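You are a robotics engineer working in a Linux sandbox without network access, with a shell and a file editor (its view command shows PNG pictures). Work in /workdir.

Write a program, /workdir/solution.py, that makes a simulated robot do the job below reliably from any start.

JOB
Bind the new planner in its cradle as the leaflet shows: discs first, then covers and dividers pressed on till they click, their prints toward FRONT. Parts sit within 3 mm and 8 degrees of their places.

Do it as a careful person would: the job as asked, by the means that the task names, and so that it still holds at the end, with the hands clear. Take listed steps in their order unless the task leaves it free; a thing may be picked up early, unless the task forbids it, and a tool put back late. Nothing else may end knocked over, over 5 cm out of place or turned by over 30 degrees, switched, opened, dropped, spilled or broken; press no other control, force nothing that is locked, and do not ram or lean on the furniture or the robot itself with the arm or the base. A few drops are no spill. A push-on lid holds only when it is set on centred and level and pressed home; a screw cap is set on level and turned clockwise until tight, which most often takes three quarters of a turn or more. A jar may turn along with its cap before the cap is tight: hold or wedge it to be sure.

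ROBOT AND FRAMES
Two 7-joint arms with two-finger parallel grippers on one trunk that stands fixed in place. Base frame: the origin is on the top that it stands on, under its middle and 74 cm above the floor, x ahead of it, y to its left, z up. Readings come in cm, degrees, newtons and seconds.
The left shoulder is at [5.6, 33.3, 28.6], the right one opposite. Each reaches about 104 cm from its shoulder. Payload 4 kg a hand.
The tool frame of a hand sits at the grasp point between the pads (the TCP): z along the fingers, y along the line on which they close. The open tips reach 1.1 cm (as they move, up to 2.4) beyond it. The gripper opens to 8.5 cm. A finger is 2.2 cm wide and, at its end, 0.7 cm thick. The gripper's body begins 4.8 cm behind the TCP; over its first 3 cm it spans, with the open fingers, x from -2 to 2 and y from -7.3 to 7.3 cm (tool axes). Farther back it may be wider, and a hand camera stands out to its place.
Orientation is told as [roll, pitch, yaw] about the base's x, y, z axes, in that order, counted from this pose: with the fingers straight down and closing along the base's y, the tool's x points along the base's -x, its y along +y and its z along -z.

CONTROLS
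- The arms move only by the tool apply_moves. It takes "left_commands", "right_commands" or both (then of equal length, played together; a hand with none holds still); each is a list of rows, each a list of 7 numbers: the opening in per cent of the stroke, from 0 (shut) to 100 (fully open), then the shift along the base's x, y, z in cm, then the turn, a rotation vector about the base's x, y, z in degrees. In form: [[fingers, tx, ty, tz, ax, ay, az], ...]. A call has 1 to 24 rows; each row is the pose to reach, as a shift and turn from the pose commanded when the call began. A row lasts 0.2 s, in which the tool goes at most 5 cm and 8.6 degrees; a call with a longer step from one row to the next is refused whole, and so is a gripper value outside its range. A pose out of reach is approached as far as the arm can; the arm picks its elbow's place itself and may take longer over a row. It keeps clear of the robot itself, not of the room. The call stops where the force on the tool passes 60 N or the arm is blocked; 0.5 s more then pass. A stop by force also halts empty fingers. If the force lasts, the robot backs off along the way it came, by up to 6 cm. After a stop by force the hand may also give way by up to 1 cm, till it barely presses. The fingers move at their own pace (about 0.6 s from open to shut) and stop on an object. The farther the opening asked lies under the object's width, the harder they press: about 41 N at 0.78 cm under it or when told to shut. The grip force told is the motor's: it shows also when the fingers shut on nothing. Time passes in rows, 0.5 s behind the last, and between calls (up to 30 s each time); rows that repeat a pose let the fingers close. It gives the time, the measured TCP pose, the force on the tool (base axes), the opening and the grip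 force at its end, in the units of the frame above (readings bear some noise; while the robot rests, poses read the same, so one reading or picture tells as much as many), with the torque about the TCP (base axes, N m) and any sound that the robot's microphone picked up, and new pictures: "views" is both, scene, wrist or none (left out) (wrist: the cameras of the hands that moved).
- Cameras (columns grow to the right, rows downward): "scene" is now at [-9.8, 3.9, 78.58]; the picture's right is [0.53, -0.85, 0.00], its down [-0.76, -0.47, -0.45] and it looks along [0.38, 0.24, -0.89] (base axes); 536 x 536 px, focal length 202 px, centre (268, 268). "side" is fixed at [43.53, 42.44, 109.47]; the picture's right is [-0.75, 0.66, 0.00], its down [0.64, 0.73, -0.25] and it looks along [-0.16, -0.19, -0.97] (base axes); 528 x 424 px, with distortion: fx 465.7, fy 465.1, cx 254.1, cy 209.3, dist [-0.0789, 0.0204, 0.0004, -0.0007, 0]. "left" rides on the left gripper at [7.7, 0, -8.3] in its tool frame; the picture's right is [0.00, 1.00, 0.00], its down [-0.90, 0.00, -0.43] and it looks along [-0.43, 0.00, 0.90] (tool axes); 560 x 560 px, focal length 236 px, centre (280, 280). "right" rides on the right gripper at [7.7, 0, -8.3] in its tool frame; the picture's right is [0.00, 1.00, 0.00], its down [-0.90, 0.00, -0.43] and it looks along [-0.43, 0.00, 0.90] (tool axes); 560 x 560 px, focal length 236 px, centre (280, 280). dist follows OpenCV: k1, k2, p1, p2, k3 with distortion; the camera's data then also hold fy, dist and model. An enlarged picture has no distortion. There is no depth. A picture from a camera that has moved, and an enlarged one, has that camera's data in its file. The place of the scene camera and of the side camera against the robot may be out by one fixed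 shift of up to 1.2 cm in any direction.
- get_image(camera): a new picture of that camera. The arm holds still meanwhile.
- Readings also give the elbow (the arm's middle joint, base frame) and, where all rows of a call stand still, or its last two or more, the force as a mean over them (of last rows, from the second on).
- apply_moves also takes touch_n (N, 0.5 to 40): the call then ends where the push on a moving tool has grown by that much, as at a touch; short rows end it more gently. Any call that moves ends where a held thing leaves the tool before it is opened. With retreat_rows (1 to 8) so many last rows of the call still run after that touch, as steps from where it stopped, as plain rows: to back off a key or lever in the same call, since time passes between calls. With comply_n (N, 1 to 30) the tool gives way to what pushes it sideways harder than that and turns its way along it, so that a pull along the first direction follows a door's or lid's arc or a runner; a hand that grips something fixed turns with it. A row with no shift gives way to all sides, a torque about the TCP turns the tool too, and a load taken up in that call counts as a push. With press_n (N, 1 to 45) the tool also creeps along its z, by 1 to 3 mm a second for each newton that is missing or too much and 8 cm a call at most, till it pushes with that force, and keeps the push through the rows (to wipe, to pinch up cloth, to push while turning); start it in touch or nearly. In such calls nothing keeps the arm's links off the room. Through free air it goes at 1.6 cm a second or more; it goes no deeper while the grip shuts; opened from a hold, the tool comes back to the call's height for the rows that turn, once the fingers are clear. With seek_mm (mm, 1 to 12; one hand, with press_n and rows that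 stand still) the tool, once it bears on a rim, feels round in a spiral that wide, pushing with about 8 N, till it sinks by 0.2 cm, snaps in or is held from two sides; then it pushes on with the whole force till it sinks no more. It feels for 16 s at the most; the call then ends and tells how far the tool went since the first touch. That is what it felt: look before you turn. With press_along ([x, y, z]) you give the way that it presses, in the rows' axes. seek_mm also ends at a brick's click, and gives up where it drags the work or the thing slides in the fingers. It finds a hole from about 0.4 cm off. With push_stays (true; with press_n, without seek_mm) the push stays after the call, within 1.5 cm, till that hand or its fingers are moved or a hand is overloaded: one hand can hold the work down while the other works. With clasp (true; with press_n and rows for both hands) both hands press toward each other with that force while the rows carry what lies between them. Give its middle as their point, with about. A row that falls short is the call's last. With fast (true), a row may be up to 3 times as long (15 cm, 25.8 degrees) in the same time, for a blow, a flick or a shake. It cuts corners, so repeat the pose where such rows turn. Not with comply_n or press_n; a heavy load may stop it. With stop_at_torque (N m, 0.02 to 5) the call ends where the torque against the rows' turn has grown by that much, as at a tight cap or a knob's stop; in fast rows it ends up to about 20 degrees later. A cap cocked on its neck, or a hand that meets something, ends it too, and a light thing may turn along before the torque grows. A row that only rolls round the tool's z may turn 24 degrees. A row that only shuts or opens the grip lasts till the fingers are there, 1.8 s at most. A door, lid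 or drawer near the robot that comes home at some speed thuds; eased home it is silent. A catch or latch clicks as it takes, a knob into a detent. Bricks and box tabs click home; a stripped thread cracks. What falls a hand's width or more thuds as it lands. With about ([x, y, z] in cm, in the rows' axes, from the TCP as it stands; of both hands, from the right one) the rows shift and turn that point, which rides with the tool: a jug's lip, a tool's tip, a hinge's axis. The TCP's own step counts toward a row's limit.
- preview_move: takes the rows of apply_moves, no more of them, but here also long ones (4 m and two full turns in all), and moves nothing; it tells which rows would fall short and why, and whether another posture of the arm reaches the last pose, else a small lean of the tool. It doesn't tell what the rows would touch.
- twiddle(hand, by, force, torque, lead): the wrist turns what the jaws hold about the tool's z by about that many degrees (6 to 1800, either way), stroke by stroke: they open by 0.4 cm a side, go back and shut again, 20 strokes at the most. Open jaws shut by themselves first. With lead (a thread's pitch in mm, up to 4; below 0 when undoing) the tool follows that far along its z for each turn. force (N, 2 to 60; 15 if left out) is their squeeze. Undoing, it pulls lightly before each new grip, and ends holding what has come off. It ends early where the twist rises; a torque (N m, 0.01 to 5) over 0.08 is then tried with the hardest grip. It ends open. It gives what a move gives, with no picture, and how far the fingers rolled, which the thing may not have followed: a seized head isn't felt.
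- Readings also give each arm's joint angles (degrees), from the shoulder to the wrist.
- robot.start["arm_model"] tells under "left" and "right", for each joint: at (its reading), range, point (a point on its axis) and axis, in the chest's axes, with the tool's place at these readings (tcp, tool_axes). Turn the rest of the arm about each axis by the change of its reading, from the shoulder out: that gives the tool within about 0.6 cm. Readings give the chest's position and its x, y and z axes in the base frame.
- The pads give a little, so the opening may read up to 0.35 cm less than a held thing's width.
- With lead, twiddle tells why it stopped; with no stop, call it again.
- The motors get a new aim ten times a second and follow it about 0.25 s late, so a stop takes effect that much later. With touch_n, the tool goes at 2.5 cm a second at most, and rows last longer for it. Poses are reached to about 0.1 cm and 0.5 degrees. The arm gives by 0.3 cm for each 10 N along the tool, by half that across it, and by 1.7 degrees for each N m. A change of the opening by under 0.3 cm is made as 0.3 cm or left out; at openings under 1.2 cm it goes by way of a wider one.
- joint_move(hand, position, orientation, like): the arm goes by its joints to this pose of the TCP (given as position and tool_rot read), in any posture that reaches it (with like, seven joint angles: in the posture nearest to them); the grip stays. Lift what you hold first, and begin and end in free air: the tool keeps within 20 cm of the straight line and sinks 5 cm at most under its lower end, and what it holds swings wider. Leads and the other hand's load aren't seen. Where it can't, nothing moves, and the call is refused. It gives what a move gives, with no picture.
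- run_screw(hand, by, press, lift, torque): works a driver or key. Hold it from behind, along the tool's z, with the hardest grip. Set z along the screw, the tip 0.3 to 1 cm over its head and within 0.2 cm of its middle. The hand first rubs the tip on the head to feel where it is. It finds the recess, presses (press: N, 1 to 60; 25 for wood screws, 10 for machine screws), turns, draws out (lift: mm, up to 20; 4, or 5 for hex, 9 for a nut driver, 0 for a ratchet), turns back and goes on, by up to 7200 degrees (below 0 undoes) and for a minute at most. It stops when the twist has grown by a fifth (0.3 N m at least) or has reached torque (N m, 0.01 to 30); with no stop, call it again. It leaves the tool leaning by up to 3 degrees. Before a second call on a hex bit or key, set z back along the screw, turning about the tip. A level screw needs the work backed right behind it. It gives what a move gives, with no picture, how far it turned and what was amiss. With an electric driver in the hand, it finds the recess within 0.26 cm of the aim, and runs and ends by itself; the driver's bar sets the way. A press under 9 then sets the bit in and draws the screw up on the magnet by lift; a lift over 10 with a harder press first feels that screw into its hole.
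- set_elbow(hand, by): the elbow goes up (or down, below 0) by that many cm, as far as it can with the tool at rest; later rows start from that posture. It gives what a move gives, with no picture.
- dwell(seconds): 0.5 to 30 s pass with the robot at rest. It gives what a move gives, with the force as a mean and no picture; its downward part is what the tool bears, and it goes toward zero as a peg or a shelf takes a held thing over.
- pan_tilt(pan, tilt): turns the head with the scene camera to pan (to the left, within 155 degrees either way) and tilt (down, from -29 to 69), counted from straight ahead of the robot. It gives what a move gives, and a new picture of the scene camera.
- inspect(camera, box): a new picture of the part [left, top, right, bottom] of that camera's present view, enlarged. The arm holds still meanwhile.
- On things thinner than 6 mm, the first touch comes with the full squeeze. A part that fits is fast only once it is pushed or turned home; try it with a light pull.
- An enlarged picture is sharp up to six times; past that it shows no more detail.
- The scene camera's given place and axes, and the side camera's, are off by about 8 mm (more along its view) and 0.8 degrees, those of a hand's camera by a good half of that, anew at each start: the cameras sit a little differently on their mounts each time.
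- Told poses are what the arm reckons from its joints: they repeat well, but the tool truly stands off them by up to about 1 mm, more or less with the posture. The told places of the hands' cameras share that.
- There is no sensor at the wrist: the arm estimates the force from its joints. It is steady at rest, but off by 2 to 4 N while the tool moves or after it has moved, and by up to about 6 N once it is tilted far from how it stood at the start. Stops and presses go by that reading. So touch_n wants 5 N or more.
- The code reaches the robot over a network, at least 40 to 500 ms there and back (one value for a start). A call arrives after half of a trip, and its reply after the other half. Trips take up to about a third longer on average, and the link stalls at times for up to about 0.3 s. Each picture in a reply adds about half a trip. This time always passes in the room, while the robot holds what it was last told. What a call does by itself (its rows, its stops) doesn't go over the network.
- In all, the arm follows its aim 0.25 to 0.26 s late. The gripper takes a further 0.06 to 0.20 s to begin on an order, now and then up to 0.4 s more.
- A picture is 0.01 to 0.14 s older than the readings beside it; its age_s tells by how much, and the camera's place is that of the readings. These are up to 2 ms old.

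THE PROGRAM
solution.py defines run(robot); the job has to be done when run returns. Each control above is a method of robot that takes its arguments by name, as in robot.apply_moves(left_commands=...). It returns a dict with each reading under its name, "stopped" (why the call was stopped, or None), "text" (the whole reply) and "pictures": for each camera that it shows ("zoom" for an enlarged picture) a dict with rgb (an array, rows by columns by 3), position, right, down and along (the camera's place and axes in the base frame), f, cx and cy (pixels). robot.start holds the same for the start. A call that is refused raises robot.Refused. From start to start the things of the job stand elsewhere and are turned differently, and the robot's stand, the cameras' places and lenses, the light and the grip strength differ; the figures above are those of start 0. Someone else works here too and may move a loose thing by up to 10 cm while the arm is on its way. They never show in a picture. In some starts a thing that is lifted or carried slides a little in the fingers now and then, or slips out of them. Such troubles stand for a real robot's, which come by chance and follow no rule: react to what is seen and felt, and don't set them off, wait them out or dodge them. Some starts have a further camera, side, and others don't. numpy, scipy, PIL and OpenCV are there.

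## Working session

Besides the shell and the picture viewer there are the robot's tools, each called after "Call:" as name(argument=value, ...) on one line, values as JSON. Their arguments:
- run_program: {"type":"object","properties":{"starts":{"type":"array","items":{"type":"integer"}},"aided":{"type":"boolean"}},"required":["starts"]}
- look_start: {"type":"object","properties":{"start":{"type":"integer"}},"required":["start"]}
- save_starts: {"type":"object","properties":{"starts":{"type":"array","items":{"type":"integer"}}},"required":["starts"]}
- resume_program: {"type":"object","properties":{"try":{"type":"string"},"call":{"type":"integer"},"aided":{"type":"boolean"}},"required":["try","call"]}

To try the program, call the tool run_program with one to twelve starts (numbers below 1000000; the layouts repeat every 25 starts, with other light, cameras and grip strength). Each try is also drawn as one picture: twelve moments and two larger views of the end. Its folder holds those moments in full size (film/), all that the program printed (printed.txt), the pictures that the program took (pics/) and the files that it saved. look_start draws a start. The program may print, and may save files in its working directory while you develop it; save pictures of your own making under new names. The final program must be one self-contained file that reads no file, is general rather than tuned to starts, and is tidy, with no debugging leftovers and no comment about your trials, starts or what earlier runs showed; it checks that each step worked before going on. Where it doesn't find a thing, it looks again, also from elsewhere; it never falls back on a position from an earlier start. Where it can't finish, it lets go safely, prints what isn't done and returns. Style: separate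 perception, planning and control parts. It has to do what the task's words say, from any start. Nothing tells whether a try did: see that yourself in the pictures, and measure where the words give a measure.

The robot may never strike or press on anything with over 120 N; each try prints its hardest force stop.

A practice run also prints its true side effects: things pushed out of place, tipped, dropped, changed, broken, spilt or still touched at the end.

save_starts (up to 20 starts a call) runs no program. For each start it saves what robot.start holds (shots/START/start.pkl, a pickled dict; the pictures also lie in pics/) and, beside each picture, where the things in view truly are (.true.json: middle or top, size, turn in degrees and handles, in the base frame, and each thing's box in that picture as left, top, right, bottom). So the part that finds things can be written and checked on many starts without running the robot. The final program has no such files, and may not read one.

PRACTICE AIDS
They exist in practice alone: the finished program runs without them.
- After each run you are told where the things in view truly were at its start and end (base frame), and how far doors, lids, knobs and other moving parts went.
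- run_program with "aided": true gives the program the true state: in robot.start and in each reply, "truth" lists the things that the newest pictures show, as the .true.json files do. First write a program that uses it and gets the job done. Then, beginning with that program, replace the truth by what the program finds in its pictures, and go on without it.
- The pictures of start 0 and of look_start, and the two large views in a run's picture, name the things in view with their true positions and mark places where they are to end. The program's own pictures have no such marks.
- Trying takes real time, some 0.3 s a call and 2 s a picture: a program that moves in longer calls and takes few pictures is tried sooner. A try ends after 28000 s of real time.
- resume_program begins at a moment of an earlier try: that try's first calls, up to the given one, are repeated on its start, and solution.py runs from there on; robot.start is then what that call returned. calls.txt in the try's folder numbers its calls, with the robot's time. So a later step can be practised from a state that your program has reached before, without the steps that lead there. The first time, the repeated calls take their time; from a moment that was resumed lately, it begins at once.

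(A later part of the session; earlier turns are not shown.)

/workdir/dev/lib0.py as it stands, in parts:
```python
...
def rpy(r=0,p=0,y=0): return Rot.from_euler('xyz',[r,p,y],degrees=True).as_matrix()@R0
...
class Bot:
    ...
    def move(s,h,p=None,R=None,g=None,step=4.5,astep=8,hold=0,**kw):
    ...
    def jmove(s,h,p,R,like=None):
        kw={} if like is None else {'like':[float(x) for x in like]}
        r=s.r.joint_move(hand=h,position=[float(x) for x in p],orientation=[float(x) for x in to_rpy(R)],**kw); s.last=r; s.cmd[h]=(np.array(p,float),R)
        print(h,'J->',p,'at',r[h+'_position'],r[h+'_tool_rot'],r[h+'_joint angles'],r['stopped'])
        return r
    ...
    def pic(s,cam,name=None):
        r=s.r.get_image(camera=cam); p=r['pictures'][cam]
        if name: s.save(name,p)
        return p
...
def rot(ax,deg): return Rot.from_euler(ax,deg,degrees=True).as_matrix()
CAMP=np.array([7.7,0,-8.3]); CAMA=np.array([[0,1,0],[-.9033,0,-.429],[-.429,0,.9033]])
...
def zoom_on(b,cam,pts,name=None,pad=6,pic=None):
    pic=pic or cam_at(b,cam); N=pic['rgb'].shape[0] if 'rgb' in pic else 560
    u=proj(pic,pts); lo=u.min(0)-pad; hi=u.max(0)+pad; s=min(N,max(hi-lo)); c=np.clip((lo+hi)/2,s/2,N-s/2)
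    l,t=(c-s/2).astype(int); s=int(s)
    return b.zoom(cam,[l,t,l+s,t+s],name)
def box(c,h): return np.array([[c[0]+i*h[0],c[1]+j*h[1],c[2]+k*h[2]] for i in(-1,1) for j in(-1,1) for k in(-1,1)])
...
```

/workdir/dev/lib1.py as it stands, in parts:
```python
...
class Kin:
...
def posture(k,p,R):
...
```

Call:
run_program(starts=[0,1,2,3,4,5,6,7,8,10], aided=true)

```text
start 0: the program ran to its end; ended at 214 s after 132 calls; force stops 0; side effects: none; picture: runs/008_start0/film.png
truly, at the start (base frame, cm): binding cradle middle [18.0, 23.0, 3.6], turned 90.0 degrees; gold binding disc middle [25.3, -1.1, 3.0], turned -178.0 degrees; red binding disc middle [25.8, -14.6, 3.0], turned -178.0 degrees; gold binding disc middle [17.4, -3.6, 3.0], turned -178.0 degrees; red binding disc middle [17.5, -8.1, 3.0], turned -178.0 degrees; gold binding disc middle [25.6, -10.1, 3.0], turned -178.0 degrees; red binding disc middle [25.4, -5.6, 3.0], turned -178.0 degrees; gold binding disc middle [17.7, -12.6, 3.0], turned -178.0 degrees; plain cover middle [25.3, 52.7, 7.2], turned 73.0 degrees; december divider middle [17.3, 55.1, 7.4], turned 73.0 degrees; november divider middle [29.0, 51.6, 7.3], turned 73.0 degrees; october divider middle [12.9, 56.4, 7.4], turned 73.0 degrees; floral cover middle [21.3, 53.9, 7.2], turned 73.0 degrees; disc board middle [21.4, -8.0, 1.0], turned 92.0 degrees; cover rack middle [21.1, 54.0, 1.7], turned 73.0 degrees
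truly, at the end (base frame, cm): binding cradle middle [18.0, 23.0, 3.6], turned 90.0 degrees; gold binding disc middle [17.8, 30.6, 3.4], turned 0.0 degrees; red binding disc middle [17.9, 28.1, 3.4], turned 0.0 degrees; gold binding disc middle [18.0, 25.5, 3.4], turned -180.0 degrees; red binding disc middle [17.4, -8.0, 3.0], turned -177.0 degrees; gold binding disc middle [18.1, 15.4, 3.4], turned 0.0 degrees; red binding disc middle [25.4, -5.3, 3.0], turned 3.0 degrees; gold binding disc middle [18.0, 20.4, 3.4], turned -180.0 degrees; plain cover middle [16.8, 23.0, 10.7], turned 90.0 degrees; december divider middle [17.4, 23.0, 11.1], turned 90.0 degrees; november divider middle [18.0, 23.0, 11.1], turned 90.0 degrees; october divider middle [12.8, 56.5, 7.4], turned 73.0 degrees; floral cover middle [21.2, 53.9, 7.2], turned 73.0 degrees; disc board middle [21.4, -7.8, 1.0], turned 93.0 degrees; binding leaflet middle [-12.1, 28.8, 13.3], turned 85.0 degrees

start 1: the program ran to its end; ended at 222 s after 163 calls; force stops 0; side effects: none; picture: runs/008_start1/film.png
truly, at the start (base frame, cm): binding cradle middle [18.0, 33.0, 3.6], turned 90.0 degrees; gold binding disc middle [24.9, 9.2, 3.0], turned -171.0 degrees; red binding disc middle [26.9, -4.2, 3.0], turned -171.0 degrees; gold binding disc middle [17.3, 5.7, 3.0], turned -171.0 degrees; red binding disc middle [18.0, 1.3, 3.0], turned -171.0 degrees; gold binding disc middle [26.2, 0.3, 3.0], turned -171.0 degrees; red binding disc middle [25.6, 4.7, 3.0], turned -171.0 degrees; gold binding disc middle [18.7, -3.1, 3.0], turned -171.0 degrees; plain cover middle [25.5, 65.7, 7.2], turned 121.0 degrees; december divider middle [18.2, 61.4, 7.4], turned 121.0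 degrees; november divider middle [28.8, 67.6, 7.3], turned 121.0 degrees; october divider middle [14.3, 59.1, 7.4], turned 121.0 degrees; floral cover middle [21.9, 63.5, 7.2], turned 121.0 degrees; disc board middle [21.9, 1.9, 1.0], turned 99.0 degrees; cover rack middle [21.7, 63.4, 1.7], turned 121.0 degrees
truly, at the end (base frame, cm): binding cradle middle [18.0, 33.0, 3.6], turned 90.0 degrees; gold binding disc middle [18.2, 40.6, 3.4], turned 0.0 degrees; red binding disc middle [18.0, 27.9, 3.4], turned -180.0 degrees; gold binding disc middle [17.9, 35.5, 3.4], turned 0.0 degrees; red binding disc middle [17.9, 33.0, 3.4], turned 180.0 degrees; gold binding disc middle [18.0, 25.4, 3.4], turned 0.0 degrees; red binding disc middle [17.8, 38.1, 3.4], turned 0.0 degrees; gold binding disc middle [18.1, 30.5, 3.4], turned -180.0 degrees; plain cover middle [16.8, 33.0, 10.7], turned 90.0 degrees; december divider middle [17.4, 33.0, 11.2], turned 90.0 degrees; november divider middle [18.0, 33.0, 11.1], turned 90.0 degrees; october divider middle [18.6, 33.0, 11.2], turned 90.0 degrees; floral cover middle [19.2, 33.0, 10.7], turned 90.0 degrees; binding leaflet middle [-13.0, 31.9, 13.3], turned 80.0 degrees; cover rack middle [21.6, 63.4, 1.7], turned 121.0 degrees; disc board middle [21.8, 2.2, 1.0], turned 99.0 degrees

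start 2: the program ran to its end; ended at 278 s after 163 calls; force stops 0; side effects: none; picture: runs/008_start2/film.png
truly, at the start (base frame, cm): binding cradle middle [18.0, -27.0, 3.6], turned 90.0 degrees; gold binding disc middle [26.1, -51.3, 3.0], turned 180.0 degrees; red binding disc middle [26.1, -64.8, 3.0], turned 180.0 degrees; gold binding disc middle [18.1, -53.5, 3.0], turned 180.0 degrees; red binding disc middle [18.1, -58.0, 3.0], turned 180.0 degrees; gold binding disc middle [26.1, -60.3, 3.0], turned 180.0 degrees; red binding disc middle [26.1, -55.8, 3.0], turned 180.0 degrees; gold binding disc middle [18.1, -62.5, 3.0], turned 180.0 degrees; plain cover middle [26.0, 3.8, 7.2], turned 81.0 degrees; december divider middle [17.7, 5.1, 7.4], turned 81.0 degrees; november divider middle [29.8, 3.1, 7.3], turned 81.0 degrees; october divider middle [13.2, 5.9, 7.4], turned 81.0 degrees; floral cover middle [21.9, 4.4, 7.2], turned 81.0 degrees; disc board middle [22.0, -58.0, 1.0], turned 90.0 degrees
truly, at the end (base frame, cm): binding cradle middle [18.0, -27.0, 3.6], turned 90.0 degrees; gold binding disc middle [17.8, -34.6, 3.4], turned 0.0 degrees; red binding disc middle [18.0, -32.1, 3.4], turned -180.0 degrees; gold binding disc middle [18.0, -29.6, 3.4], turned -180.0 degrees; red binding disc middle [18.0, -27.0, 3.4], turned -180.0 degrees; gold binding disc middle [18.1, -19.4, 3.4], turned 0.0 degrees; red binding disc middle [18.0, -21.9, 3.4], turned -180.0 degrees; gold binding disc middle [18.0, -24.4, 3.4], turned 180.0 degrees; plain cover middle [16.8, -27.0, 10.7], turned 90.0 degrees; december divider middle [17.4, -27.0, 11.2], turned 90.0 degrees; november divider middle [18.0, -27.0, 11.1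], turned 90.0 degrees; october divider middle [18.6, -27.0, 11.1], turned 90.0 degrees; floral cover middle [19.2, -27.0, 10.7], turned 90.0 degrees; binding leaflet middle [-13.5, -29.8, 13.3], turned 96.0 degrees; cover rack middle [21.7, 4.5, 1.7], turned 81.0 degrees; disc board middle [22.0, -57.9, 1.0], turned 90.0 degrees

start 3: the program ran to its end; ended at 237 s after 163 calls; force stops 0; side effects: none; picture: runs/008_start3/film.png
truly, at the start (base frame, cm): binding cradle middle [18.0, -27.0, 3.6], turned 90.0 degrees; gold binding disc middle [26.4, -51.8, 3.0], turned 179.0 degrees; red binding disc middle [26.0, -65.3, 3.0], turned 179.0 degrees; gold binding disc middle [18.3, -53.9, 3.0], turned 179.0 degrees; red binding disc middle [18.2, -58.4, 3.0], turned 179.0 degrees; gold binding disc middle [26.1, -60.8, 3.0], turned 179.0 degrees; red binding disc middle [26.3, -56.3, 3.0], turned 179.0 degrees; gold binding disc middle [18.1, -62.9, 3.0], turned 179.0 degrees; plain cover middle [25.7, 3.0, 7.2], turned 82.0 degrees; december divider middle [17.4, 4.2, 7.4], turned 82.0 degrees; november divider middle [29.5, 2.5, 7.3], turned 82.0 degrees; october divider middle [12.9, 4.9, 7.4], turned 82.0 degrees; floral cover middle [21.6, 3.6, 7.2], turned 82.0 degrees; cover rack middle [21.4, 3.7, 1.7], turned 82.0 degrees; disc board middle [22.1, -58.5, 1.0], turned 89.0 degrees
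truly, at the end (base frame, cm): binding cradle middle [18.0, -27.0, 3.6], turned 90.0 degrees; gold binding disc middle [17.9, -34.6, 3.4], turned 0.0 degrees; red binding disc middle [18.0, -21.9, 3.4], turned -180.0 degrees; gold binding disc middle [18.1, -29.6, 3.4], turned -180.0 degrees; red binding disc middle [18.0, -27.0, 3.4], turned 180.0 degrees; gold binding disc middle [18.1, -19.4, 3.4], turned -1.0 degrees; red binding disc middle [18.1, -32.1, 3.4], turned -180.0 degrees; gold binding disc middle [18.0, -24.5, 3.4], turned 180.0 degrees; plain cover middle [16.8, -27.0, 10.8], turned 90.0 degrees; december divider middle [17.4, -27.0, 11.2], turned 90.0 degrees; november divider middle [18.0, -27.0, 11.1], turned 90.0 degrees; october divider middle [18.6, -27.0, 11.1], turned 90.0 degrees; floral cover middle [19.2, -27.0, 10.7], turned 90.0 degrees; binding leaflet middle [-13.2, -27.0, 13.3], turned 94.0 degrees; cover rack middle [21.4, 3.7, 1.7], turned 82.0 degrees; disc board middle [22.1, -58.4, 1.0], turned 89.0 degrees

start 4: the program ran to its end; ended at 260 s after 163 calls; force stops 0; side effects: none; picture: runs/008_start4/film.png
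truly, at the start (base frame, cm): binding cradle middle [18.0, -27.0, 3.6], turned 90.0 degrees; gold binding disc middle [25.4, -51.0, 3.0], turned -176.0 degrees; red binding disc middle [26.4, -64.5, 3.0], turned -176.0 degrees; gold binding disc middle [17.6, -53.9, 3.0], turned -176.0 degrees; red binding disc middle [17.9, -58.4, 3.0], turned -176.0 degrees; gold binding disc middle [26.1, -60.0, 3.0], turned -176.0 degrees; red binding disc middle [25.7, -55.5, 3.0], turned -176.0 degrees; gold binding disc middle [18.2, -62.8, 3.0], turned -176.0 degrees; plain cover middle [26.5, 3.8, 7.2], turned 96.0 degrees; december divider middle [18.2, 2.9, 7.4], turned 96.0 degrees; november divider middle [30.4, 4.3, 7.3], turned 96.0 degrees; october divider middle [13.7, 2.4, 7.4], turned 96.0 degrees; floral cover middle [22.4, 3.4, 7.2], turned 96.0 degrees; disc board middle [21.8, -58.1, 1.0], turned 94.0 degrees; cover rack middle [22.2, 3.4, 1.7], turned 96.0 degrees
truly, at the end (base frame, cm): binding cradle middle [18.0, -27.0, 3.6], turned 90.0 degrees; gold binding disc middle [17.9, -19.4, 3.4], turned 0.0 degrees; red binding disc middle [18.1, -32.1, 3.4], turned 180.0 degrees; gold binding disc middle [18.1, -24.5, 3.4], turned -180.0 degrees; red binding disc middle [18.0, -27.0, 3.4], turned -180.0 degrees; gold binding disc middle [17.9, -34.6, 3.4], turned 0.0 degrees; red binding disc middle [18.0, -21.9, 3.4], turned -180.0 degrees; gold binding disc middle [18.0, -29.5, 3.4], turned 180.0 degrees; plain cover middle [16.8, -27.0, 10.7], turned 90.0 degrees; december divider middle [17.4, -27.0, 11.2], turned 90.0 degrees; november divider middle [18.0, -27.0, 11.1], turned 90.0 degrees; october divider middle [18.6, -27.0, 11.1], turned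 90.0 degrees; floral cover middle [19.2, -27.0, 10.7], turned 90.0 degrees; binding leaflet middle [-12.0, -29.2, 13.3], turned 87.0 degrees; cover rack middle [22.2, 3.4, 1.7], turned 96.0 degrees; disc board middle [21.8, -57.9, 1.0], turned 95.0 degrees

start 5: the program ran to its end; ended at 255 s after 163 calls; force stops 0; side effects: none; picture: runs/008_start5/film.png
truly, at the start (base frame, cm): binding cradle middle [18.0, 33.0, 3.6], turned 90.0 degrees; gold binding disc middle [25.3, 9.3, 3.0], turned -176.0 degrees; red binding disc middle [26.2, -4.2, 3.0], turned -176.0 degrees; gold binding disc middle [17.4, 6.5, 3.0], turned -176.0 degrees; red binding disc middle [17.8, 2.0, 3.0], turned -176.0 degrees; gold binding disc middle [25.9, 0.3, 3.0], turned -176.0 degrees; red binding disc middle [25.6, 4.8, 3.0], turned -176.0 degrees; gold binding disc middle [18.1, -2.5, 3.0], turned -176.0 degrees; plain cover middle [27.0, 61.0, 7.2], turned 76.0 degrees; december divider middle [18.9, 63.0, 7.4], turned 76.0 degrees; november divider middle [30.8, 60.1, 7.3], turned 76.0 degrees; october divider middle [14.5, 64.1, 7.4], turned 76.0 degrees; floral cover middle [23.0, 62.0, 7.2], turned 76.0 degrees; cover rack middle [22.8, 62.1, 1.7], turned 76.0 degrees; disc board middle [21.7, 2.3, 1.0], turned 94.0 degrees
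truly, at the end (base frame, cm): binding cradle middle [18.0, 33.0, 3.6], turned 90.0 degrees; gold binding disc middle [18.0, 40.6, 3.4], turned -1.0 degrees; red binding disc middle [18.0, 27.9, 3.4], turned -180.0 degrees; gold binding disc middle [18.1, 35.5, 3.4], turned -180.0 degrees; red binding disc middle [18.0, 33.0, 3.4], turned -180.0 degrees; gold binding disc middle [18.1, 25.4, 3.4], turned 0.0 degrees; red binding disc middle [18.1, 38.1, 3.4], turned -180.0 degrees; gold binding disc middle [18.0, 30.4, 3.4], turned -180.0 degrees; plain cover middle [16.8, 33.0, 10.7], turned 90.0 degrees; december divider middle [17.4, 33.0, 11.2], turned 90.0 degrees; november divider middle [18.0, 33.0, 11.1], turned 90.0 degrees; october divider middle [18.6, 33.0, 11.1], turned 90.0 degrees; floral cover middle [19.2, 33.0, 10.7], turned 90.0 degrees; cover rack middle [22.8, 62.1, 1.7], turned 76.0 degrees; binding leaflet middle [-13.6, 35.2, 13.3], turned 92.0 degrees; disc board middle [21.7, 2.3, 1.0], turned 94.0 degrees

start 6: the program ran to its end; ended at 234 s after 163 calls; force stops 0; side effects: none; picture: runs/008_start6/film.png
truly, at the start (base frame, cm): binding cradle middle [18.0, -32.0, 3.6], turned 90.0 degrees; gold binding disc middle [26.3, -56.9, 3.0], turned 179.0 degrees; red binding disc middle [26.1, -70.4, 3.0], turned 179.0 degrees; gold binding disc middle [18.3, -59.0, 3.0], turned 179.0 degrees; red binding disc middle [18.2, -63.5, 3.0], turned 179.0 degrees; gold binding disc middle [26.2, -65.9, 3.0], turned 179.0 degrees; red binding disc middle [26.2, -61.4, 3.0], turned 179.0 degrees; gold binding disc middle [18.2, -68.0, 3.0], turned 179.0 degrees; plain cover middle [26.1, 0.5, 7.2], turned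 92.0 degrees; december divider middle [17.7, 0.2, 7.4], turned 92.0 degrees; november divider middle [29.9, 0.6, 7.3], turned 92.0 degrees; october divider middle [13.1, 0.0, 7.4], turned 92.0 degrees; floral cover middle [21.9, 0.3, 7.2], turned 92.0 degrees; disc board middle [22.1, -63.6, 1.0], turned 89.0 degrees; cover rack middle [21.7, 0.3, 1.7], turned 92.0 degrees
truly, at the end (base frame, cm): binding cradle middle [18.0, -32.0, 3.6], turned 90.0 degrees; gold binding disc middle [17.9, -39.6, 3.4], turned 0.0 degrees; red binding disc middle [18.0, -26.9, 3.4], turned -180.0 degrees; gold binding disc middle [18.0, -34.6, 3.4], turned 180.0 degrees; red binding disc middle [18.0, -32.0, 3.4], turned 180.0 degrees; gold binding disc middle [18.1, -24.4, 3.4], turned 0.0 degrees; red binding disc middle [18.1, -37.1, 3.4], turned 180.0 degrees; gold binding disc middle [17.8, -29.4, 3.4], turned 0.0 degrees; plain cover middle [16.8, -32.0, 10.8], turned 90.0 degrees; december divider middle [17.4, -32.0, 11.1], turned 90.0 degrees; november divider middle [18.0, -32.0, 11.1], turned 90.0 degrees; october divider middle [18.6, -32.0, 11.1], turned 90.0 degrees; floral cover middle [19.2, -32.0, 10.7], turned 90.0 degrees; binding leaflet middle [-11.3, -29.8, 13.3], turned 91.0 degrees; cover rack middle [21.7, 0.3, 1.7], turned 92.0 degrees; disc board middle [22.2, -63.6, 1.0], turned 88.0 degrees

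start 7: the program ran to its end; ended at 256 s after 163 calls; force stops 0; side effects: none; picture: runs/008_start7/film.png
truly, at the start (base frame, cm): binding cradle middle [18.0, -27.0, 3.6], turned 90.0 degrees; gold binding disc middle [25.3, -49.2, 3.0], turned -169.0 degrees; red binding disc middle [27.9, -62.5, 3.0], turned -169.0 degrees; gold binding disc middle [17.9, -53.0, 3.0], turned -169.0 degrees; red binding disc middle [18.8, -57.4, 3.0], turned -169.0 degrees; gold binding disc middle [27.0, -58.1, 3.0], turned -169.0 degrees; red binding disc middle [26.2, -53.7, 3.0], turned -169.0 degrees; gold binding disc middle [19.6, -61.8, 3.0], turned -169.0 degrees; plain cover middle [25.5, -1.0, 7.2], turned 73.0 degrees; december divider middle [17.5, 1.4, 7.4], turned 73.0 degrees; november divider middle [29.2, -2.2, 7.3], turned 73.0 degrees; october divider middle [13.1, 2.7, 7.4], turned 73.0 degrees; floral cover middle [21.5, 0.2, 7.2], turned 73.0 degrees; cover rack middle [21.3, 0.2, 1.7], turned 73.0 degrees; disc board middle [22.6, -56.6, 1.0], turned 101.0 degrees
truly, at the end (base frame, cm): binding cradle middle [18.0, -27.0, 3.6], turned 90.0 degrees; gold binding disc middle [17.9, -19.4, 3.4], turned 1.0 degrees; red binding disc middle [18.1, -32.1, 3.4], turned -179.0 degrees; gold binding disc middle [18.0, -24.5, 3.4], turned -180.0 degrees; red binding disc middle [18.0, -27.0, 3.4], turned -179.0 degrees; gold binding disc middle [17.8, -34.6, 3.4], turned 0.0 degrees; red binding disc middle [18.2, -21.9, 3.4], turned 179.0 degrees; gold binding disc middle [18.1, -29.5, 3.4], turned -180.0 degrees; plain cover middle [16.8, -27.0, 10.7], turned 90.0 degrees; december divider middle [17.4, -27.0, 11.2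], turned 90.0 degrees; november divider middle [18.0, -27.0, 11.1], turned 90.0 degrees; october divider middle [18.6, -27.0, 11.1], turned 90.0 degrees; floral cover middle [19.2, -27.0, 10.8], turned 90.0 degrees; cover rack middle [21.4, 0.2, 1.7], turned 73.0 degrees; binding leaflet middle [-13.4, -32.4, 13.3], turned 96.0 degrees; disc board middle [22.5, -56.4, 1.0], turned 101.0 degrees

start 8: the program ran to its end; ended at 253 s after 158 calls; force stops 0; side effects: none; picture: runs/008_start8/film.png
truly, at the start (base frame, cm): binding cradle middle [18.0, 33.0, 3.6], turned 90.0 degrees; gold binding disc middle [24.9, 9.5, 3.0], turned -168.0 degrees; red binding disc middle [27.8, -3.7, 3.0], turned -168.0 degrees; gold binding disc middle [17.5, 5.6, 3.0], turned -168.0 degrees; red binding disc middle [18.5, 1.2, 3.0], turned -168.0 degrees; gold binding disc middle [26.8, 0.7, 3.0], turned -168.0 degrees; red binding disc middle [25.8, 5.1, 3.0], turned -168.0 degrees; gold binding disc middle [19.5, -3.2, 3.0], turned -168.0 degrees; plain cover middle [25.9, 58.6, 7.2], turned 70.0 degrees; december divider middle [18.1, 61.6, 7.4], turned 70.0 degrees; november divider middle [29.5, 57.3, 7.3], turned 70.0 degrees; october divider middle [13.8, 63.2, 7.4], turned 70.0 degrees; floral cover middle [22.0, 60.1, 7.2], turned 70.0 degrees; disc board middle [22.3, 2.0, 1.0], turned 102.0 degrees; cover rack middle [21.8, 60.2, 1.7], turned 70.0 degrees
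truly, at the end (base frame, cm): binding cradle middle [18.0, 33.0, 3.6], turned 90.0 degrees; gold binding disc middle [17.9, 40.6, 3.4], turned 0.0 degrees; red binding disc middle [18.1, 27.9, 3.4], turned -180.0 degrees; gold binding disc middle [17.3, 5.7, 3.0], turned 12.0 degrees; red binding disc middle [17.9, 33.0, 3.4], turned 180.0 degrees; gold binding disc middle [18.1, 25.4, 3.4], turned -1.0 degrees; red binding disc middle [17.9, 38.1, 3.4], turned -180.0 degrees; gold binding disc middle [17.8, 30.4, 3.4], turned 1.0 degrees; plain cover middle [16.8, 33.0, 10.7], turned 90.0 degrees; december divider middle [29.6, 34.9, 0.1], turned 85.0 degrees; november divider middle [18.0, 33.0, 11.1], turned 90.0 degrees; october divider middle [18.6, 33.0, 11.1], turned 90.0 degrees; floral cover middle [19.2, 33.0, 10.7], turned 90.0 degrees; cover rack middle [21.8, 60.2, 1.7], turned 70.0 degrees; binding leaflet middle [-13.0, 36.3, 13.3], turned 93.0 degrees; disc board middle [22.3, 2.2, 1.0], turned 103.0 degrees

start 10: the program ran to its end; ended at 270 s after 158 calls; force stops 0; side effects: none; picture: runs/008_start10/film.png
truly, at the start (base frame, cm): binding cradle middle [18.0, -32.0, 3.6], turned 90.0 degrees; gold binding disc middle [24.8, -56.2, 3.0], turned -171.0 degrees; red binding disc middle [27.0, -69.5, 3.0], turned -171.0 degrees; gold binding disc middle [17.3, -59.7, 3.0], turned -171.0 degrees; red binding disc middle [18.0, -64.1, 3.0], turned -171.0 degrees; gold binding disc middle [26.3, -65.0, 3.0], turned -171.0 degrees; red binding disc middle [25.6, -60.6, 3.0], turned -171.0 degrees; gold binding disc middle [18.7, -68.5, 3.0], turned -171.0 degrees; plain cover middle [26.0, -2.0, 7.2], turned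 94.0 degrees; december divider middle [17.7, -2.5, 7.4], turned 94.0 degrees; november divider middle [29.9, -1.8, 7.3], turned 94.0 degrees; october divider middle [13.1, -2.8, 7.4], turned 94.0 degrees; floral cover middle [21.8, -2.3, 7.2], turned 94.0 degrees; cover rack middle [21.7, -2.3, 1.7], turned 94.0 degrees; disc board middle [21.9, -63.5, 1.0], turned 99.0 degrees
truly, at the end (base frame, cm): binding cradle middle [18.0, -32.0, 3.6], turned 90.0 degrees; gold binding disc middle [18.0, -24.4, 3.4], turned 0.0 degrees; red binding disc middle [18.1, -37.1, 3.4], turned -180.0 degrees; gold binding disc middle [16.8, -48.1, 0.3], turned -83.0 degrees; red binding disc middle [17.8, -32.0, 3.4], turned 180.0 degrees; gold binding disc middle [17.9, -39.6, 3.4], turned 0.0 degrees; red binding disc middle [17.9, -27.0, 3.4], turned 0.0 degrees; gold binding disc middle [18.0, -34.6, 3.4], turned -180.0 degrees; plain cover middle [16.8, -32.0, 10.8], turned 90.0 degrees; december divider middle [17.4, -32.0, 11.2], turned 90.0 degrees; november divider middle [18.0, -32.0, 11.1], turned 90.0 degrees; october divider middle [18.6, -32.0, 11.1], turned 90.0 degrees; floral cover middle [19.2, -32.0, 10.7], turned 90.0 degrees; binding leaflet middle [-12.9, -31.8, 13.3], turned 81.0 degrees; cover rack middle [21.6, -2.3, 1.7], turned 94.0 degrees; disc board middle [21.8, -63.2, 1.0], turned 99.0 degrees
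```

```bash
cd /workdir; for r in $(ls -d runs/* | tail -10); do echo == $r $(grep SNAP $r/log.txt | awk '{print $NF}'); grep -E "DEV|UNSEEN|reach,|heard|stopped" $r/log.txt | grep -v "heard: snap'" | sed -e 's/the force on the tool changed by as much as was asked; the commanded pose now lies on the row.s line, as far along as the tool got/touch/g' -e 's/ q \[[^]]*\]//' -e 's/ T \[[^]]*\]//'  -e 's/^.*\] at //'| cut -c1-260 | head -12; done
```

```text
== runs/008_start0 True True True
[27.21, -14.39, 13.61] [0.3, -29.8, -177.3] F [-1.1, -2.3, -1.5] gap 0.0 32.8 stopped in row 2 (left hand): the held thing left the tool; the commanded pose is now the measured one ['stopped in row 2 (left hand): the held thing left the tool; the commanded pos
   DEV red binding disc lift 54.5 [-0.1  0.  -8. ] 2.0 90 0.0
   DEV red binding disc over 56.9 [  7.5  -23.32  -7.55] -177.0 90 0.0
[26.75, -5.32, 13.44] [-0.1, -30.0, -176.9] F [-2.5, -1.4, 1.5] gap 0.0 32.7 stopped in row 2 (left hand): the held thing left the tool; the commanded pose is now the measured one ['stopped in row 2 (left hand): the held thing left the tool; the commanded pose
   DEV red binding disc lift 119.7 [ 0.   0.1 -8. ] 3.0 90 0.0
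   DEV red binding disc over 122.0 [ 0.    5.1  -7.15] 0.0 90 0.0
   DEV december divider in 162.3 [ 0.04 -0.1  -0.55] 90.0 1 0.23
   DEV november divider high 181.6 [-0.1  0.  -0.7] 90.0 0 0.23
   DEV november divider over 182.8 [-0.1  0.1 -0.6] 90.0 0 0.23
   DEV november divider in 184.3 [-0.1  0.1 -0.6] 90.0 1 0.23
[10.93, 50.39, 18.93] [-0.2, 11.5, -107.0] F [0.6, 0.5, 1.4] gap 2.6 0.0 None ['left hand out of reach, approached as far as the arm can: row 1 (row 1: joint 4 at its end (1 is at the shoulder); short by 1.4 cm and 0.0 degrees)']
   DEV october divider lift 204.9 [  0.   0. -15.] 73.0 2 0.0
== runs/008_start1 True False True False True
[17.38, 39.58, 20.22] [0.2, -14.6, -90.1] F [0.3, 0.9, 3.2] gap 0.0 21.5 stopped in row 7 (left hand): touch ["stopped in row 7 (left hand): touch"]
[18.68, 26.52, 20.15] [-0.1, 11.8, -90.1] F [-1.1, 0.1, 2.6] gap 0.0 21.7 stopped in row 7 (left hand): touch ["stopped in row 7 (left hand): touch"]
== runs/008_start10 False False True True True
   DEV gold binding disc in 45.8 [ 0.   -0.02 -0.3 ] 1.0 90 0.48
   DEV red binding disc over 83.0 [ 0.1  -0.08 -0.65] -13.0 91 0.52
[19.41, -26.91, 6.46] [0.1, -29.8, -180.0] F [-0.6, -0.1, -1.6] gap 0.52 27.3 stopped in row 4 (right hand): touch ["stopped in row 4 (right hand): touch"]
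[18.79, -44.37, 13.17] [0.4, -30.3, -174.9] F [-0.1, -0.5, -2.2] gap 0.0 24.4 stopped in row 4 (right hand): the held thing left the tool; the commanded pose is now the measured one ['stopped in row 4 (right hand): the held thing left the tool; the commanded p
   DEV gold binding disc over 123.1 [ 0.1   5.06 -7.15] 0.0 90 0.0
[16.79, -26.26, 19.72] [0.0, -14.9, -89.8] F [0.3, 2.6, 5.1] gap 0.0 20.6 stopped in row 7 (right hand): touch ["stopped in row 7 (right hand): touch"]
[17.37, -25.51, 20.16] [0.0, -15.0, -90.2] F [-0.2, 1.0, 2.2] gap 0.0 20.1 stopped in row 7 (right hand): touch ["stopped in row 7 (right hand): touch"]
== runs/008_start2 True False True True True
[17.4, -20.42, 20.2] [0.1, -14.7, -90.1] F [-0.2, -2.1, 4.3] gap 0.0 22.9 stopped in row 6 (right hand): touch ["stopped in row 6 (right hand): touch"]
[18.53, -32.31, 20.44] [0.0, -14.8, -90.0] F [-1.3, -1.5, 0.7] gap 0.24 26.9 stopped in row 4 (right hand): touch ["stopped in row 4 (right hand): touch"]
   DEV october divider in 246.0 [-0.14  0.1   0.25] 90.0 0 0.24
== runs/008_start3 False False True True True
[16.77, -21.26, 19.72] [0.1, -15.0, -89.9] F [-0.4, 0.2, 4.1] gap 0.0 16.6 stopped in row 7 (right hand): touch ["stopped in row 7 (right hand): touch"]
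[17.38, -20.5, 20.22] [0.0, -14.7, -90.0] F [-0.7, -2.2, 4.7] gap 0.0 17.2 stopped in row 7 (right hand): touch ["stopped in row 7 (right hand): touch"]
== runs/008_start4 True False True True True
[17.35, -20.44, 20.18] [0.1, -15.1, -89.9] F [-3.5, 2.1, 6.0] gap 0.0 22.7 stopped in row 7 (right hand): touch ["stopped in row 7 (right hand): touch"]
== runs/008_start5 True False True True True
[17.43, 39.55, 20.14] [0.4, -14.7, -90.2] F [3.3, 0.0, 5.3] gap 0.0 22.3 stopped in row 7 (left hand): touch ["stopped in row 7 (left hand): touch"]
== runs/008_start6 False True True True True
[16.73, -26.28, 19.7] [-0.1, -15.0, -89.8] F [0.2, -0.6, 4.5] gap 0.0 32.5 stopped in row 7 (right hand): touch ["stopped in row 7 (right hand): touch"]
== runs/008_start7 True False True True False
[17.35, -20.45, 20.18] [0.2, -14.8, -90.2] F [-1.6, -0.2, 3.7] gap 0.0 35.4 stopped in row 7 (right hand): touch ["stopped in row 7 (right hand): touch"]
   DEV october divider high 223.0 [-0.04 -0.2  -0.25] 89.0 2 0.24
[19.39, -23.3, 20.9] [0.1, -15.1, -90.1] F [-1.0, -0.4, 1.2] gap 0.24 38.6 stopped in row 4 (right hand): touch ["stopped in row 4 (right hand): touch"]
   DEV floral cover in 248.9 [0.13 0.   1.1 ] 90.0 0 0.24
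== runs/008_start8 True False True True True
[18.92, 6.03, 13.5] [0.0, -29.9, -167.2] F [0.0, -0.4, 0.6] gap 0.0 34.1 stopped in row 2 (left hand): the held thing left the tool; the commanded pose is now the measured one ['stopped in row 2 (left hand): the held thing left the tool; the commanded pose is 
   DEV gold binding disc lift 109.3 [-0.1  0.  -8. ] 12.0 90 0.0
   DEV gold binding disc over 111.7 [ 0.    5.06 -7.15] 0.0 90 0.0
   DEV december divider lift 168.3 [ 0.2  0.2 -0.7] 70.0 4 0.24
   DEV december divider way 170.4 [ 0.04  0.4  -0.65] 90.0 4 0.24
   DEV december divider high 172.8 [ 0.04  0.3  -0.65] 90.0 4 0.24
   DEV december divider over 174.1 [ 0.04  0.3  -0.65] 90.0 4 0.24
[17.41, 39.36, 21.17] [0.4, -14.8, -90.0] F [0.0, 0.0, 1.3] gap 0.24 35.6 stopped in row 3 (left hand): touch ["stopped in row 3 (left hand): touch"]
   DEV december divider in 175.6 [0.14 0.3  0.45] 90.0 5 0.24
   DEV december divider rel 179.2 [-0.16  0.1   1.75] 89.0 6 0.0
[17.46, 39.4, 22.67] [0.2, -14.9, -89.9] F [0.1, 0.0, 2.5] gap 0.0 34.3 stopped in row 3 (left hand): touch ["stopped in row 3 (left hand): touch"]
   DEV october divider lift 215.1 [-0.1 -0.2 -0.3] 70.0 2 0.24
```

```bash
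cd /workdir
cat > dev/e7.py <<'E'
LOG=open('log.txt','w'); say=print
def print(*a): say(*a,file=LOG,flush=True)
def run(robot):
    b=Bot(robot); T=robot.start['truth']
    C=np.array([t for t in T if t['name']=='binding cradle'][0]['centre']); C[2]=0
    h,o=('left','right') if C[1]>0 else ('right','left'); K={x:Kin(robot.start,x) for x in(h,o)}; sg=1 if o=='left' else -1
    def J(p,R,hh=h):
        p=np.array(p,float); q=posture(K[hh],p,R); return b.jmove(hh,p,R,q)
    Rv=rpy(0,0,180); Rd=rot('y',30)@Rv
    for hh,y in(('left',33),('right',-33)):
        J([30,y,40],Rv,hh)
    for hh in K: b.pic(hh,'survey_'+('w' if hh==h else 'o'))
    T=robot.get_image(camera=h)['truth']; json.dump(T,open('truth.json','w')); g={t['name']:t for t in T}
    B=box(C+[0,0,3.6],[4.3,10.8,3.6])
    for i,y in enumerate((-80,0,80)):
        b.move(h,C+[4,0,24],rot('z',y)@Rv); zoom_on(b,h,B,f'cal{i}',pad=10)
    b.move(h,C+[7,0,17],Rd); zoom_on(b,h,B,'cal3',pad=10)
    c=np.array(g['disc board']['centre']); c[2]=0
    b.move(h,c+[5,8,22],rot('y',15)@Rv); zoom_on(b,h,box(c+[0,0,2],[11,12,2]),'board')
    b.move(h,c+[5.5,2,11],Rd,g=22); b.pic(h,'board_pre')
    b.move(h,C+[12,0,30],Rv,g=100)
    c=np.array(g['floral cover']['centre']); c[2]=0
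    b.move(h,c+[8,0,36],rot('y',10)@Rv); zoom_on(b,h,box(c+[0,0,7],[12,12,7]),'rack')
    b.move(h,C+[0,5,22],rpy(0,0,-90),g=0); zoom_on(b,h,B,'cal4',pad=10)
    Ro=rot('z',sg*35)@rot('y',55)@Rv; J(C+rot('z',sg*35)@[36,0,22]-Ro@CAMP,Ro,o)
    b.pic(o,'obs_full'); zoom_on(b,o,box(C+[0,0,10],[2,11,10]),'obs'); zoom_on(b,o,B,'obs2')
E
cat dev/lib0.py dev/lib1.py dev/e7.py > solution.py
```

```text
(no output)
```

Call:
run_program(starts=[0,1,6,8,13,16], aided=true)

```text
start 0: the program crashed; ended at 28 s after 13 calls; force stops 0; side effects: none; picture: runs/009_start0/film.png
truly, at the start (base frame, cm): binding cradle middle [18.0, 23.0, 3.6], turned 90.0 degrees; gold binding disc middle [25.3, -1.1, 3.0], turned -178.0 degrees; red binding disc middle [25.8, -14.6, 3.0], turned -178.0 degrees; gold binding disc middle [17.4, -3.6, 3.0], turned -178.0 degrees; red binding disc middle [17.5, -8.1, 3.0], turned -178.0 degrees; gold binding disc middle [25.6, -10.1, 3.0], turned -178.0 degrees; red binding disc middle [25.4, -5.6, 3.0], turned -178.0 degrees; gold binding disc middle [17.7, -12.6, 3.0], turned -178.0 degrees; plain cover middle [25.3, 52.7, 7.2], turned 73.0 degrees; december divider middle [17.3, 55.1, 7.4], turned 73.0 degrees; november divider middle [29.0, 51.6, 7.3], turned 73.0 degrees; october divider middle [12.9, 56.4, 7.4], turned 73.0 degrees; floral cover middle [21.3, 53.9, 7.2], turned 73.0 degrees; disc board middle [21.4, -8.0, 1.0], turned 92.0 degrees; cover rack middle [21.1, 54.0, 1.7], turned 73.0 degrees
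truly, at the end (base frame, cm): binding cradle middle [18.0, 23.0, 3.6], turned 90.0 degrees; gold binding disc middle [25.3, -1.1, 3.0], turned -178.0 degrees; red binding disc middle [25.8, -14.6, 3.0], turned -178.0 degrees; gold binding disc middle [17.4, -3.6, 3.0], turned -178.0 degrees; red binding disc middle [17.5, -8.1, 3.0], turned -178.0 degrees; gold binding disc middle [25.6, -10.1, 3.0], turned -178.0 degrees; red binding disc middle [25.4, -5.6, 3.0], turned -178.0 degrees; gold binding disc middle [17.7, -12.6, 3.0], turned -178.0 degrees; plain cover middle [25.3, 52.7, 7.2], turned 73.0 degrees; december divider middle [17.3, 55.1, 7.4], turned 73.0 degrees; november divider middle [29.0, 51.6, 7.3], turned 73.0 degrees; october divider middle [12.9, 56.4, 7.4], turned 73.0 degrees; floral cover middle [21.3, 53.9, 7.2], turned 73.0 degrees; cover rack middle [21.1, 54.0, 1.7], turned 73.0 degrees; disc board middle [21.4, -8.0, 1.0], turned 92.0 degrees; binding leaflet middle [-12.1, 28.8, 13.3], turned 85.0 degrees
Traceback (most recent call last):
  File "solution.py", line 119, in run
    c=np.array(g['disc board']['centre']); c[2]=0
               ~^^^^^^^^^^^^^^
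KeyError: 'disc board'

start 1: the program crashed; ended at 24 s after 13 calls; force stops 0; side effects: none; picture: runs/009_start1/film.png
truly, at the start (base frame, cm): binding cradle middle [18.0, 33.0, 3.6], turned 90.0 degrees; gold binding disc middle [24.9, 9.2, 3.0], turned -171.0 degrees; red binding disc middle [26.9, -4.2, 3.0], turned -171.0 degrees; gold binding disc middle [17.3, 5.7, 3.0], turned -171.0 degrees; red binding disc middle [18.0, 1.3, 3.0], turned -171.0 degrees; gold binding disc middle [26.2, 0.3, 3.0], turned -171.0 degrees; red binding disc middle [25.6, 4.7, 3.0], turned -171.0 degrees; gold binding disc middle [18.7, -3.1, 3.0], turned -171.0 degrees; plain cover middle [25.5, 65.7, 7.2], turned 121.0 degrees; december divider middle [18.2, 61.4, 7.4], turned 121.0 degrees; november divider middle [28.8, 67.6, 7.3], turned 121.0 degrees; october divider middle [14.3, 59.1, 7.4], turned 121.0 degrees; floral cover middle [21.9, 63.5, 7.2], turned 121.0 degrees; disc board middle [21.9, 1.9, 1.0], turned 99.0 degrees; cover rack middle [21.7, 63.4, 1.7], turned 121.0 degrees
truly, at the end (base frame, cm): binding cradle middle [18.0, 33.0, 3.6], turned 90.0 degrees; gold binding disc middle [24.9, 9.2, 3.0], turned -171.0 degrees; red binding disc middle [26.9, -4.2, 3.0], turned -171.0 degrees; gold binding disc middle [17.3, 5.7, 3.0], turned -171.0 degrees; red binding disc middle [18.0, 1.3, 3.0], turned -171.0 degrees; gold binding disc middle [26.2, 0.3, 3.0], turned -171.0 degrees; red binding disc middle [25.6, 4.7, 3.0], turned -171.0 degrees; gold binding disc middle [18.7, -3.1, 3.0], turned -171.0 degrees; plain cover middle [25.5, 65.7, 7.2], turned 121.0 degrees; december divider middle [18.2, 61.4, 7.4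], turned 121.0 degrees; november divider middle [28.8, 67.6, 7.3], turned 121.0 degrees; october divider middle [14.3, 59.1, 7.4], turned 121.0 degrees; floral cover middle [21.9, 63.5, 7.2], turned 121.0 degrees; cover rack middle [21.7, 63.4, 1.7], turned 121.0 degrees; disc board middle [21.9, 1.9, 1.0], turned 99.0 degrees; binding leaflet middle [-13.0, 31.9, 13.3], turned 80.0 degrees
Traceback (most recent call last):
  File "solution.py", line 119, in run
    c=np.array(g['disc board']['centre']); c[2]=0
               ~^^^^^^^^^^^^^^
KeyError: 'disc board'

start 6: the program crashed; ended at 25 s after 13 calls; force stops 0; side effects: none; picture: runs/009_start6/film.png
truly, at the start (base frame, cm): binding cradle middle [18.0, -32.0, 3.6], turned 90.0 degrees; gold binding disc middle [26.3, -56.9, 3.0], turned 179.0 degrees; red binding disc middle [26.1, -70.4, 3.0], turned 179.0 degrees; gold binding disc middle [18.3, -59.0, 3.0], turned 179.0 degrees; red binding disc middle [18.2, -63.5, 3.0], turned 179.0 degrees; gold binding disc middle [26.2, -65.9, 3.0], turned 179.0 degrees; red binding disc middle [26.2, -61.4, 3.0], turned 179.0 degrees; gold binding disc middle [18.2, -68.0, 3.0], turned 179.0 degrees; plain cover middle [26.1, 0.5, 7.2], turned 92.0 degrees; december divider middle [17.7, 0.2, 7.4], turned 92.0 degrees; november divider middle [29.9, 0.6, 7.3], turned 92.0 degrees; october divider middle [13.1, 0.0, 7.4], turned 92.0 degrees; floral cover middle [21.9, 0.3, 7.2], turned 92.0 degrees; disc board middle [22.1, -63.6, 1.0], turned 89.0 degrees; cover rack middle [21.7, 0.3, 1.7], turned 92.0 degrees
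truly, at the end (base frame, cm): binding cradle middle [18.0, -32.0, 3.6], turned 90.0 degrees; gold binding disc middle [26.3, -56.9, 3.0], turned 179.0 degrees; red binding disc middle [26.1, -70.4, 3.0], turned 179.0 degrees; gold binding disc middle [18.3, -59.0, 3.0], turned 179.0 degrees; red binding disc middle [18.2, -63.5, 3.0], turned 179.0 degrees; gold binding disc middle [26.2, -65.9, 3.0], turned 179.0 degrees; red binding disc middle [26.2, -61.4, 3.0], turned 179.0 degrees; gold binding disc middle [18.2, -68.0, 3.0], turned 179.0 degrees; plain cover middle [26.1, 0.5, 7.2], turned 92.0 degrees; december divider middle [17.7, 0.2, 7.4], turned 92.0 degrees; november divider middle [29.9, 0.6, 7.3], turned 92.0 degrees; october divider middle [13.1, 0.0, 7.4], turned 92.0 degrees; floral cover middle [21.9, 0.3, 7.2], turned 92.0 degrees; disc board middle [22.1, -63.6, 1.0], turned 89.0 degrees; cover rack middle [21.7, 0.3, 1.7], turned 92.0 degrees; binding leaflet middle [-11.3, -29.8, 13.3], turned 91.0 degrees
Traceback (most recent call last):
  File "solution.py", line 119, in run
    c=np.array(g['disc board']['centre']); c[2]=0
               ~^^^^^^^^^^^^^^
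KeyError: 'disc board'

start 8: the program crashed; ended at 29 s after 13 calls; force stops 0; side effects: none; picture: runs/009_start8/film.png
truly, at the start (base frame, cm): binding cradle middle [18.0, 33.0, 3.6], turned 90.0 degrees; gold binding disc middle [24.9, 9.5, 3.0], turned -168.0 degrees; red binding disc middle [27.8, -3.7, 3.0], turned -168.0 degrees; gold binding disc middle [17.5, 5.6, 3.0], turned -168.0 degrees; red binding disc middle [18.5, 1.2, 3.0], turned -168.0 degrees; gold binding disc middle [26.8, 0.7, 3.0], turned -168.0 degrees; red binding disc middle [25.8, 5.1, 3.0], turned -168.0 degrees; gold binding disc middle [19.5, -3.2, 3.0], turned -168.0 degrees; plain cover middle [25.9, 58.6, 7.2], turned 70.0 degrees; december divider middle [18.1, 61.6, 7.4], turned 70.0 degrees; november divider middle [29.5, 57.3, 7.3], turned 70.0 degrees; october divider middle [13.8, 63.2, 7.4], turned 70.0 degrees; floral cover middle [22.0, 60.1, 7.2], turned 70.0 degrees; disc board middle [22.3, 2.0, 1.0], turned 102.0 degrees; cover rack middle [21.8, 60.2, 1.7], turned 70.0 degrees
truly, at the end (base frame, cm): binding cradle middle [18.0, 33.0, 3.6], turned 90.0 degrees; gold binding disc middle [24.9, 9.5, 3.0], turned -168.0 degrees; red binding disc middle [27.8, -3.7, 3.0], turned -168.0 degrees; gold binding disc middle [17.5, 5.6, 3.0], turned -168.0 degrees; red binding disc middle [18.5, 1.2, 3.0], turned -168.0 degrees; gold binding disc middle [26.8, 0.7, 3.0], turned -168.0 degrees; red binding disc middle [25.8, 5.1, 3.0], turned -168.0 degrees; gold binding disc middle [19.5, -3.2, 3.0], turned -168.0 degrees; plain cover middle [25.9, 58.6, 7.2], turned 70.0 degrees; december divider middle [18.1, 61.6, 7.4], turned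 70.0 degrees; november divider middle [29.5, 57.3, 7.3], turned 70.0 degrees; october divider middle [13.8, 63.2, 7.4], turned 70.0 degrees; floral cover middle [22.0, 60.1, 7.2], turned 70.0 degrees; cover rack middle [21.8, 60.2, 1.7], turned 70.0 degrees; disc board middle [22.3, 2.0, 1.0], turned 102.0 degrees; binding leaflet middle [-13.0, 36.3, 13.3], turned 93.0 degrees
Traceback (most recent call last):
  File "solution.py", line 119, in run
    c=np.array(g['disc board']['centre']); c[2]=0
               ~^^^^^^^^^^^^^^
KeyError: 'disc board'

start 13: the program crashed; ended at 32 s after 13 calls; force stops 0; side effects: none; picture: runs/009_start13/film.png
truly, at the start (base frame, cm): binding cradle middle [18.0, -32.0, 3.6], turned 90.0 degrees; gold binding disc middle [26.1, -56.3, 3.0], turned 180.0 degrees; red binding disc middle [26.1, -69.8, 3.0], turned 180.0 degrees; gold binding disc middle [18.1, -58.5, 3.0], turned 180.0 degrees; red binding disc middle [18.1, -63.0, 3.0], turned 180.0 degrees; gold binding disc middle [26.1, -65.3, 3.0], turned 180.0 degrees; red binding disc middle [26.1, -60.8, 3.0], turned 180.0 degrees; gold binding disc middle [18.1, -67.5, 3.0], turned 180.0 degrees; plain cover middle [27.0, -2.4, 7.2], turned 113.0 degrees; december divider middle [19.3, -5.7, 7.4], turned 113.0 degrees; november divider middle [30.6, -0.9, 7.3], turned 113.0 degrees; october divider middle [15.1, -7.4, 7.4], turned 113.0 degrees; floral cover middle [23.2, -4.0, 7.2], turned 113.0 degrees; cover rack middle [23.0, -4.1, 1.7], turned 113.0 degrees; disc board middle [22.0, -63.0, 1.0], turned 90.0 degrees
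truly, at the end (base frame, cm): binding cradle middle [18.0, -32.0, 3.6], turned 90.0 degrees; gold binding disc middle [26.1, -56.3, 3.0], turned 180.0 degrees; red binding disc middle [26.1, -69.8, 3.0], turned 180.0 degrees; gold binding disc middle [18.1, -58.5, 3.0], turned 180.0 degrees; red binding disc middle [18.1, -63.0, 3.0], turned 180.0 degrees; gold binding disc middle [26.1, -65.3, 3.0], turned 180.0 degrees; red binding disc middle [26.1, -60.8, 3.0], turned 180.0 degrees; gold binding disc middle [18.1, -67.5, 3.0], turned 180.0 degrees; plain cover middle [27.0, -2.4, 7.2], turned 113.0 degrees; december divider middle [19.3, -5.7, 7.4], turned 113.0 degrees; november divider middle [30.6, -0.9, 7.3], turned 113.0 degrees; october divider middle [15.1, -7.4, 7.4], turned 113.0 degrees; floral cover middle [23.2, -4.0, 7.2], turned 113.0 degrees; cover rack middle [23.0, -4.1, 1.7], turned 113.0 degrees; disc board middle [22.0, -63.0, 1.0], turned 90.0 degrees; binding leaflet middle [-13.7, -30.1, 13.3], turned 93.0 degrees
Traceback (most recent call last):
  File "solution.py", line 119, in run
    c=np.array(g['disc board']['centre']); c[2]=0
               ~^^^^^^^^^^^^^^
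KeyError: 'disc board'

start 16: the program crashed; ended at 33 s after 13 calls; force stops 0; side effects: none; picture: runs/009_start16/film.png
truly, at the start (base frame, cm): binding cradle middle [18.0, -27.0, 3.6], turned 90.0 degrees; gold binding disc middle [26.1, -51.3, 3.0], turned 180.0 degrees; red binding disc middle [26.1, -64.8, 3.0], turned 180.0 degrees; gold binding disc middle [18.1, -53.5, 3.0], turned 180.0 degrees; red binding disc middle [18.1, -58.0, 3.0], turned 180.0 degrees; gold binding disc middle [26.1, -60.3, 3.0], turned 180.0 degrees; red binding disc middle [26.1, -55.8, 3.0], turned 180.0 degrees; gold binding disc middle [18.1, -62.5, 3.0], turned 180.0 degrees; plain cover middle [25.5, 4.5, 7.2], turned 116.0 degrees; december divider middle [18.0, 0.8, 7.4], turned 116.0 degrees; november divider middle [29.0, 6.1, 7.3], turned 116.0 degrees; october divider middle [13.8, -1.1, 7.4], turned 116.0 degrees; floral cover middle [21.7, 2.7, 7.2], turned 116.0 degrees; disc board middle [22.0, -58.0, 1.0], turned 90.0 degrees
truly, at the end (base frame, cm): binding cradle middle [18.0, -27.0, 3.6], turned 90.0 degrees; gold binding disc middle [26.1, -51.3, 3.0], turned 180.0 degrees; red binding disc middle [26.1, -64.8, 3.0], turned 180.0 degrees; gold binding disc middle [18.1, -53.5, 3.0], turned 180.0 degrees; red binding disc middle [18.1, -58.0, 3.0], turned 180.0 degrees; gold binding disc middle [26.1, -60.3, 3.0], turned 180.0 degrees; red binding disc middle [26.1, -55.8, 3.0], turned 180.0 degrees; gold binding disc middle [18.1, -62.5, 3.0], turned 180.0 degrees; plain cover middle [25.5, 4.5, 7.2], turned 116.0 degrees; december divider middle [18.0, 0.8, 7.4], turned 116.0 degrees; november divider middle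 [29.0, 6.1, 7.3], turned 116.0 degrees; october divider middle [13.8, -1.1, 7.4], turned 116.0 degrees; floral cover middle [21.7, 2.7, 7.2], turned 116.0 degrees; cover rack middle [21.6, 2.6, 1.7], turned 116.0 degrees; disc board middle [22.0, -58.0, 1.0], turned 90.0 degrees; binding leaflet middle [-13.5, -26.8, 13.3], turned 87.0 degrees
Traceback (most recent call last):
  File "solution.py", line 119, in run
    c=np.array(g['disc board']['centre']); c[2]=0
               ~^^^^^^^^^^^^^^
KeyError: 'disc board'
```

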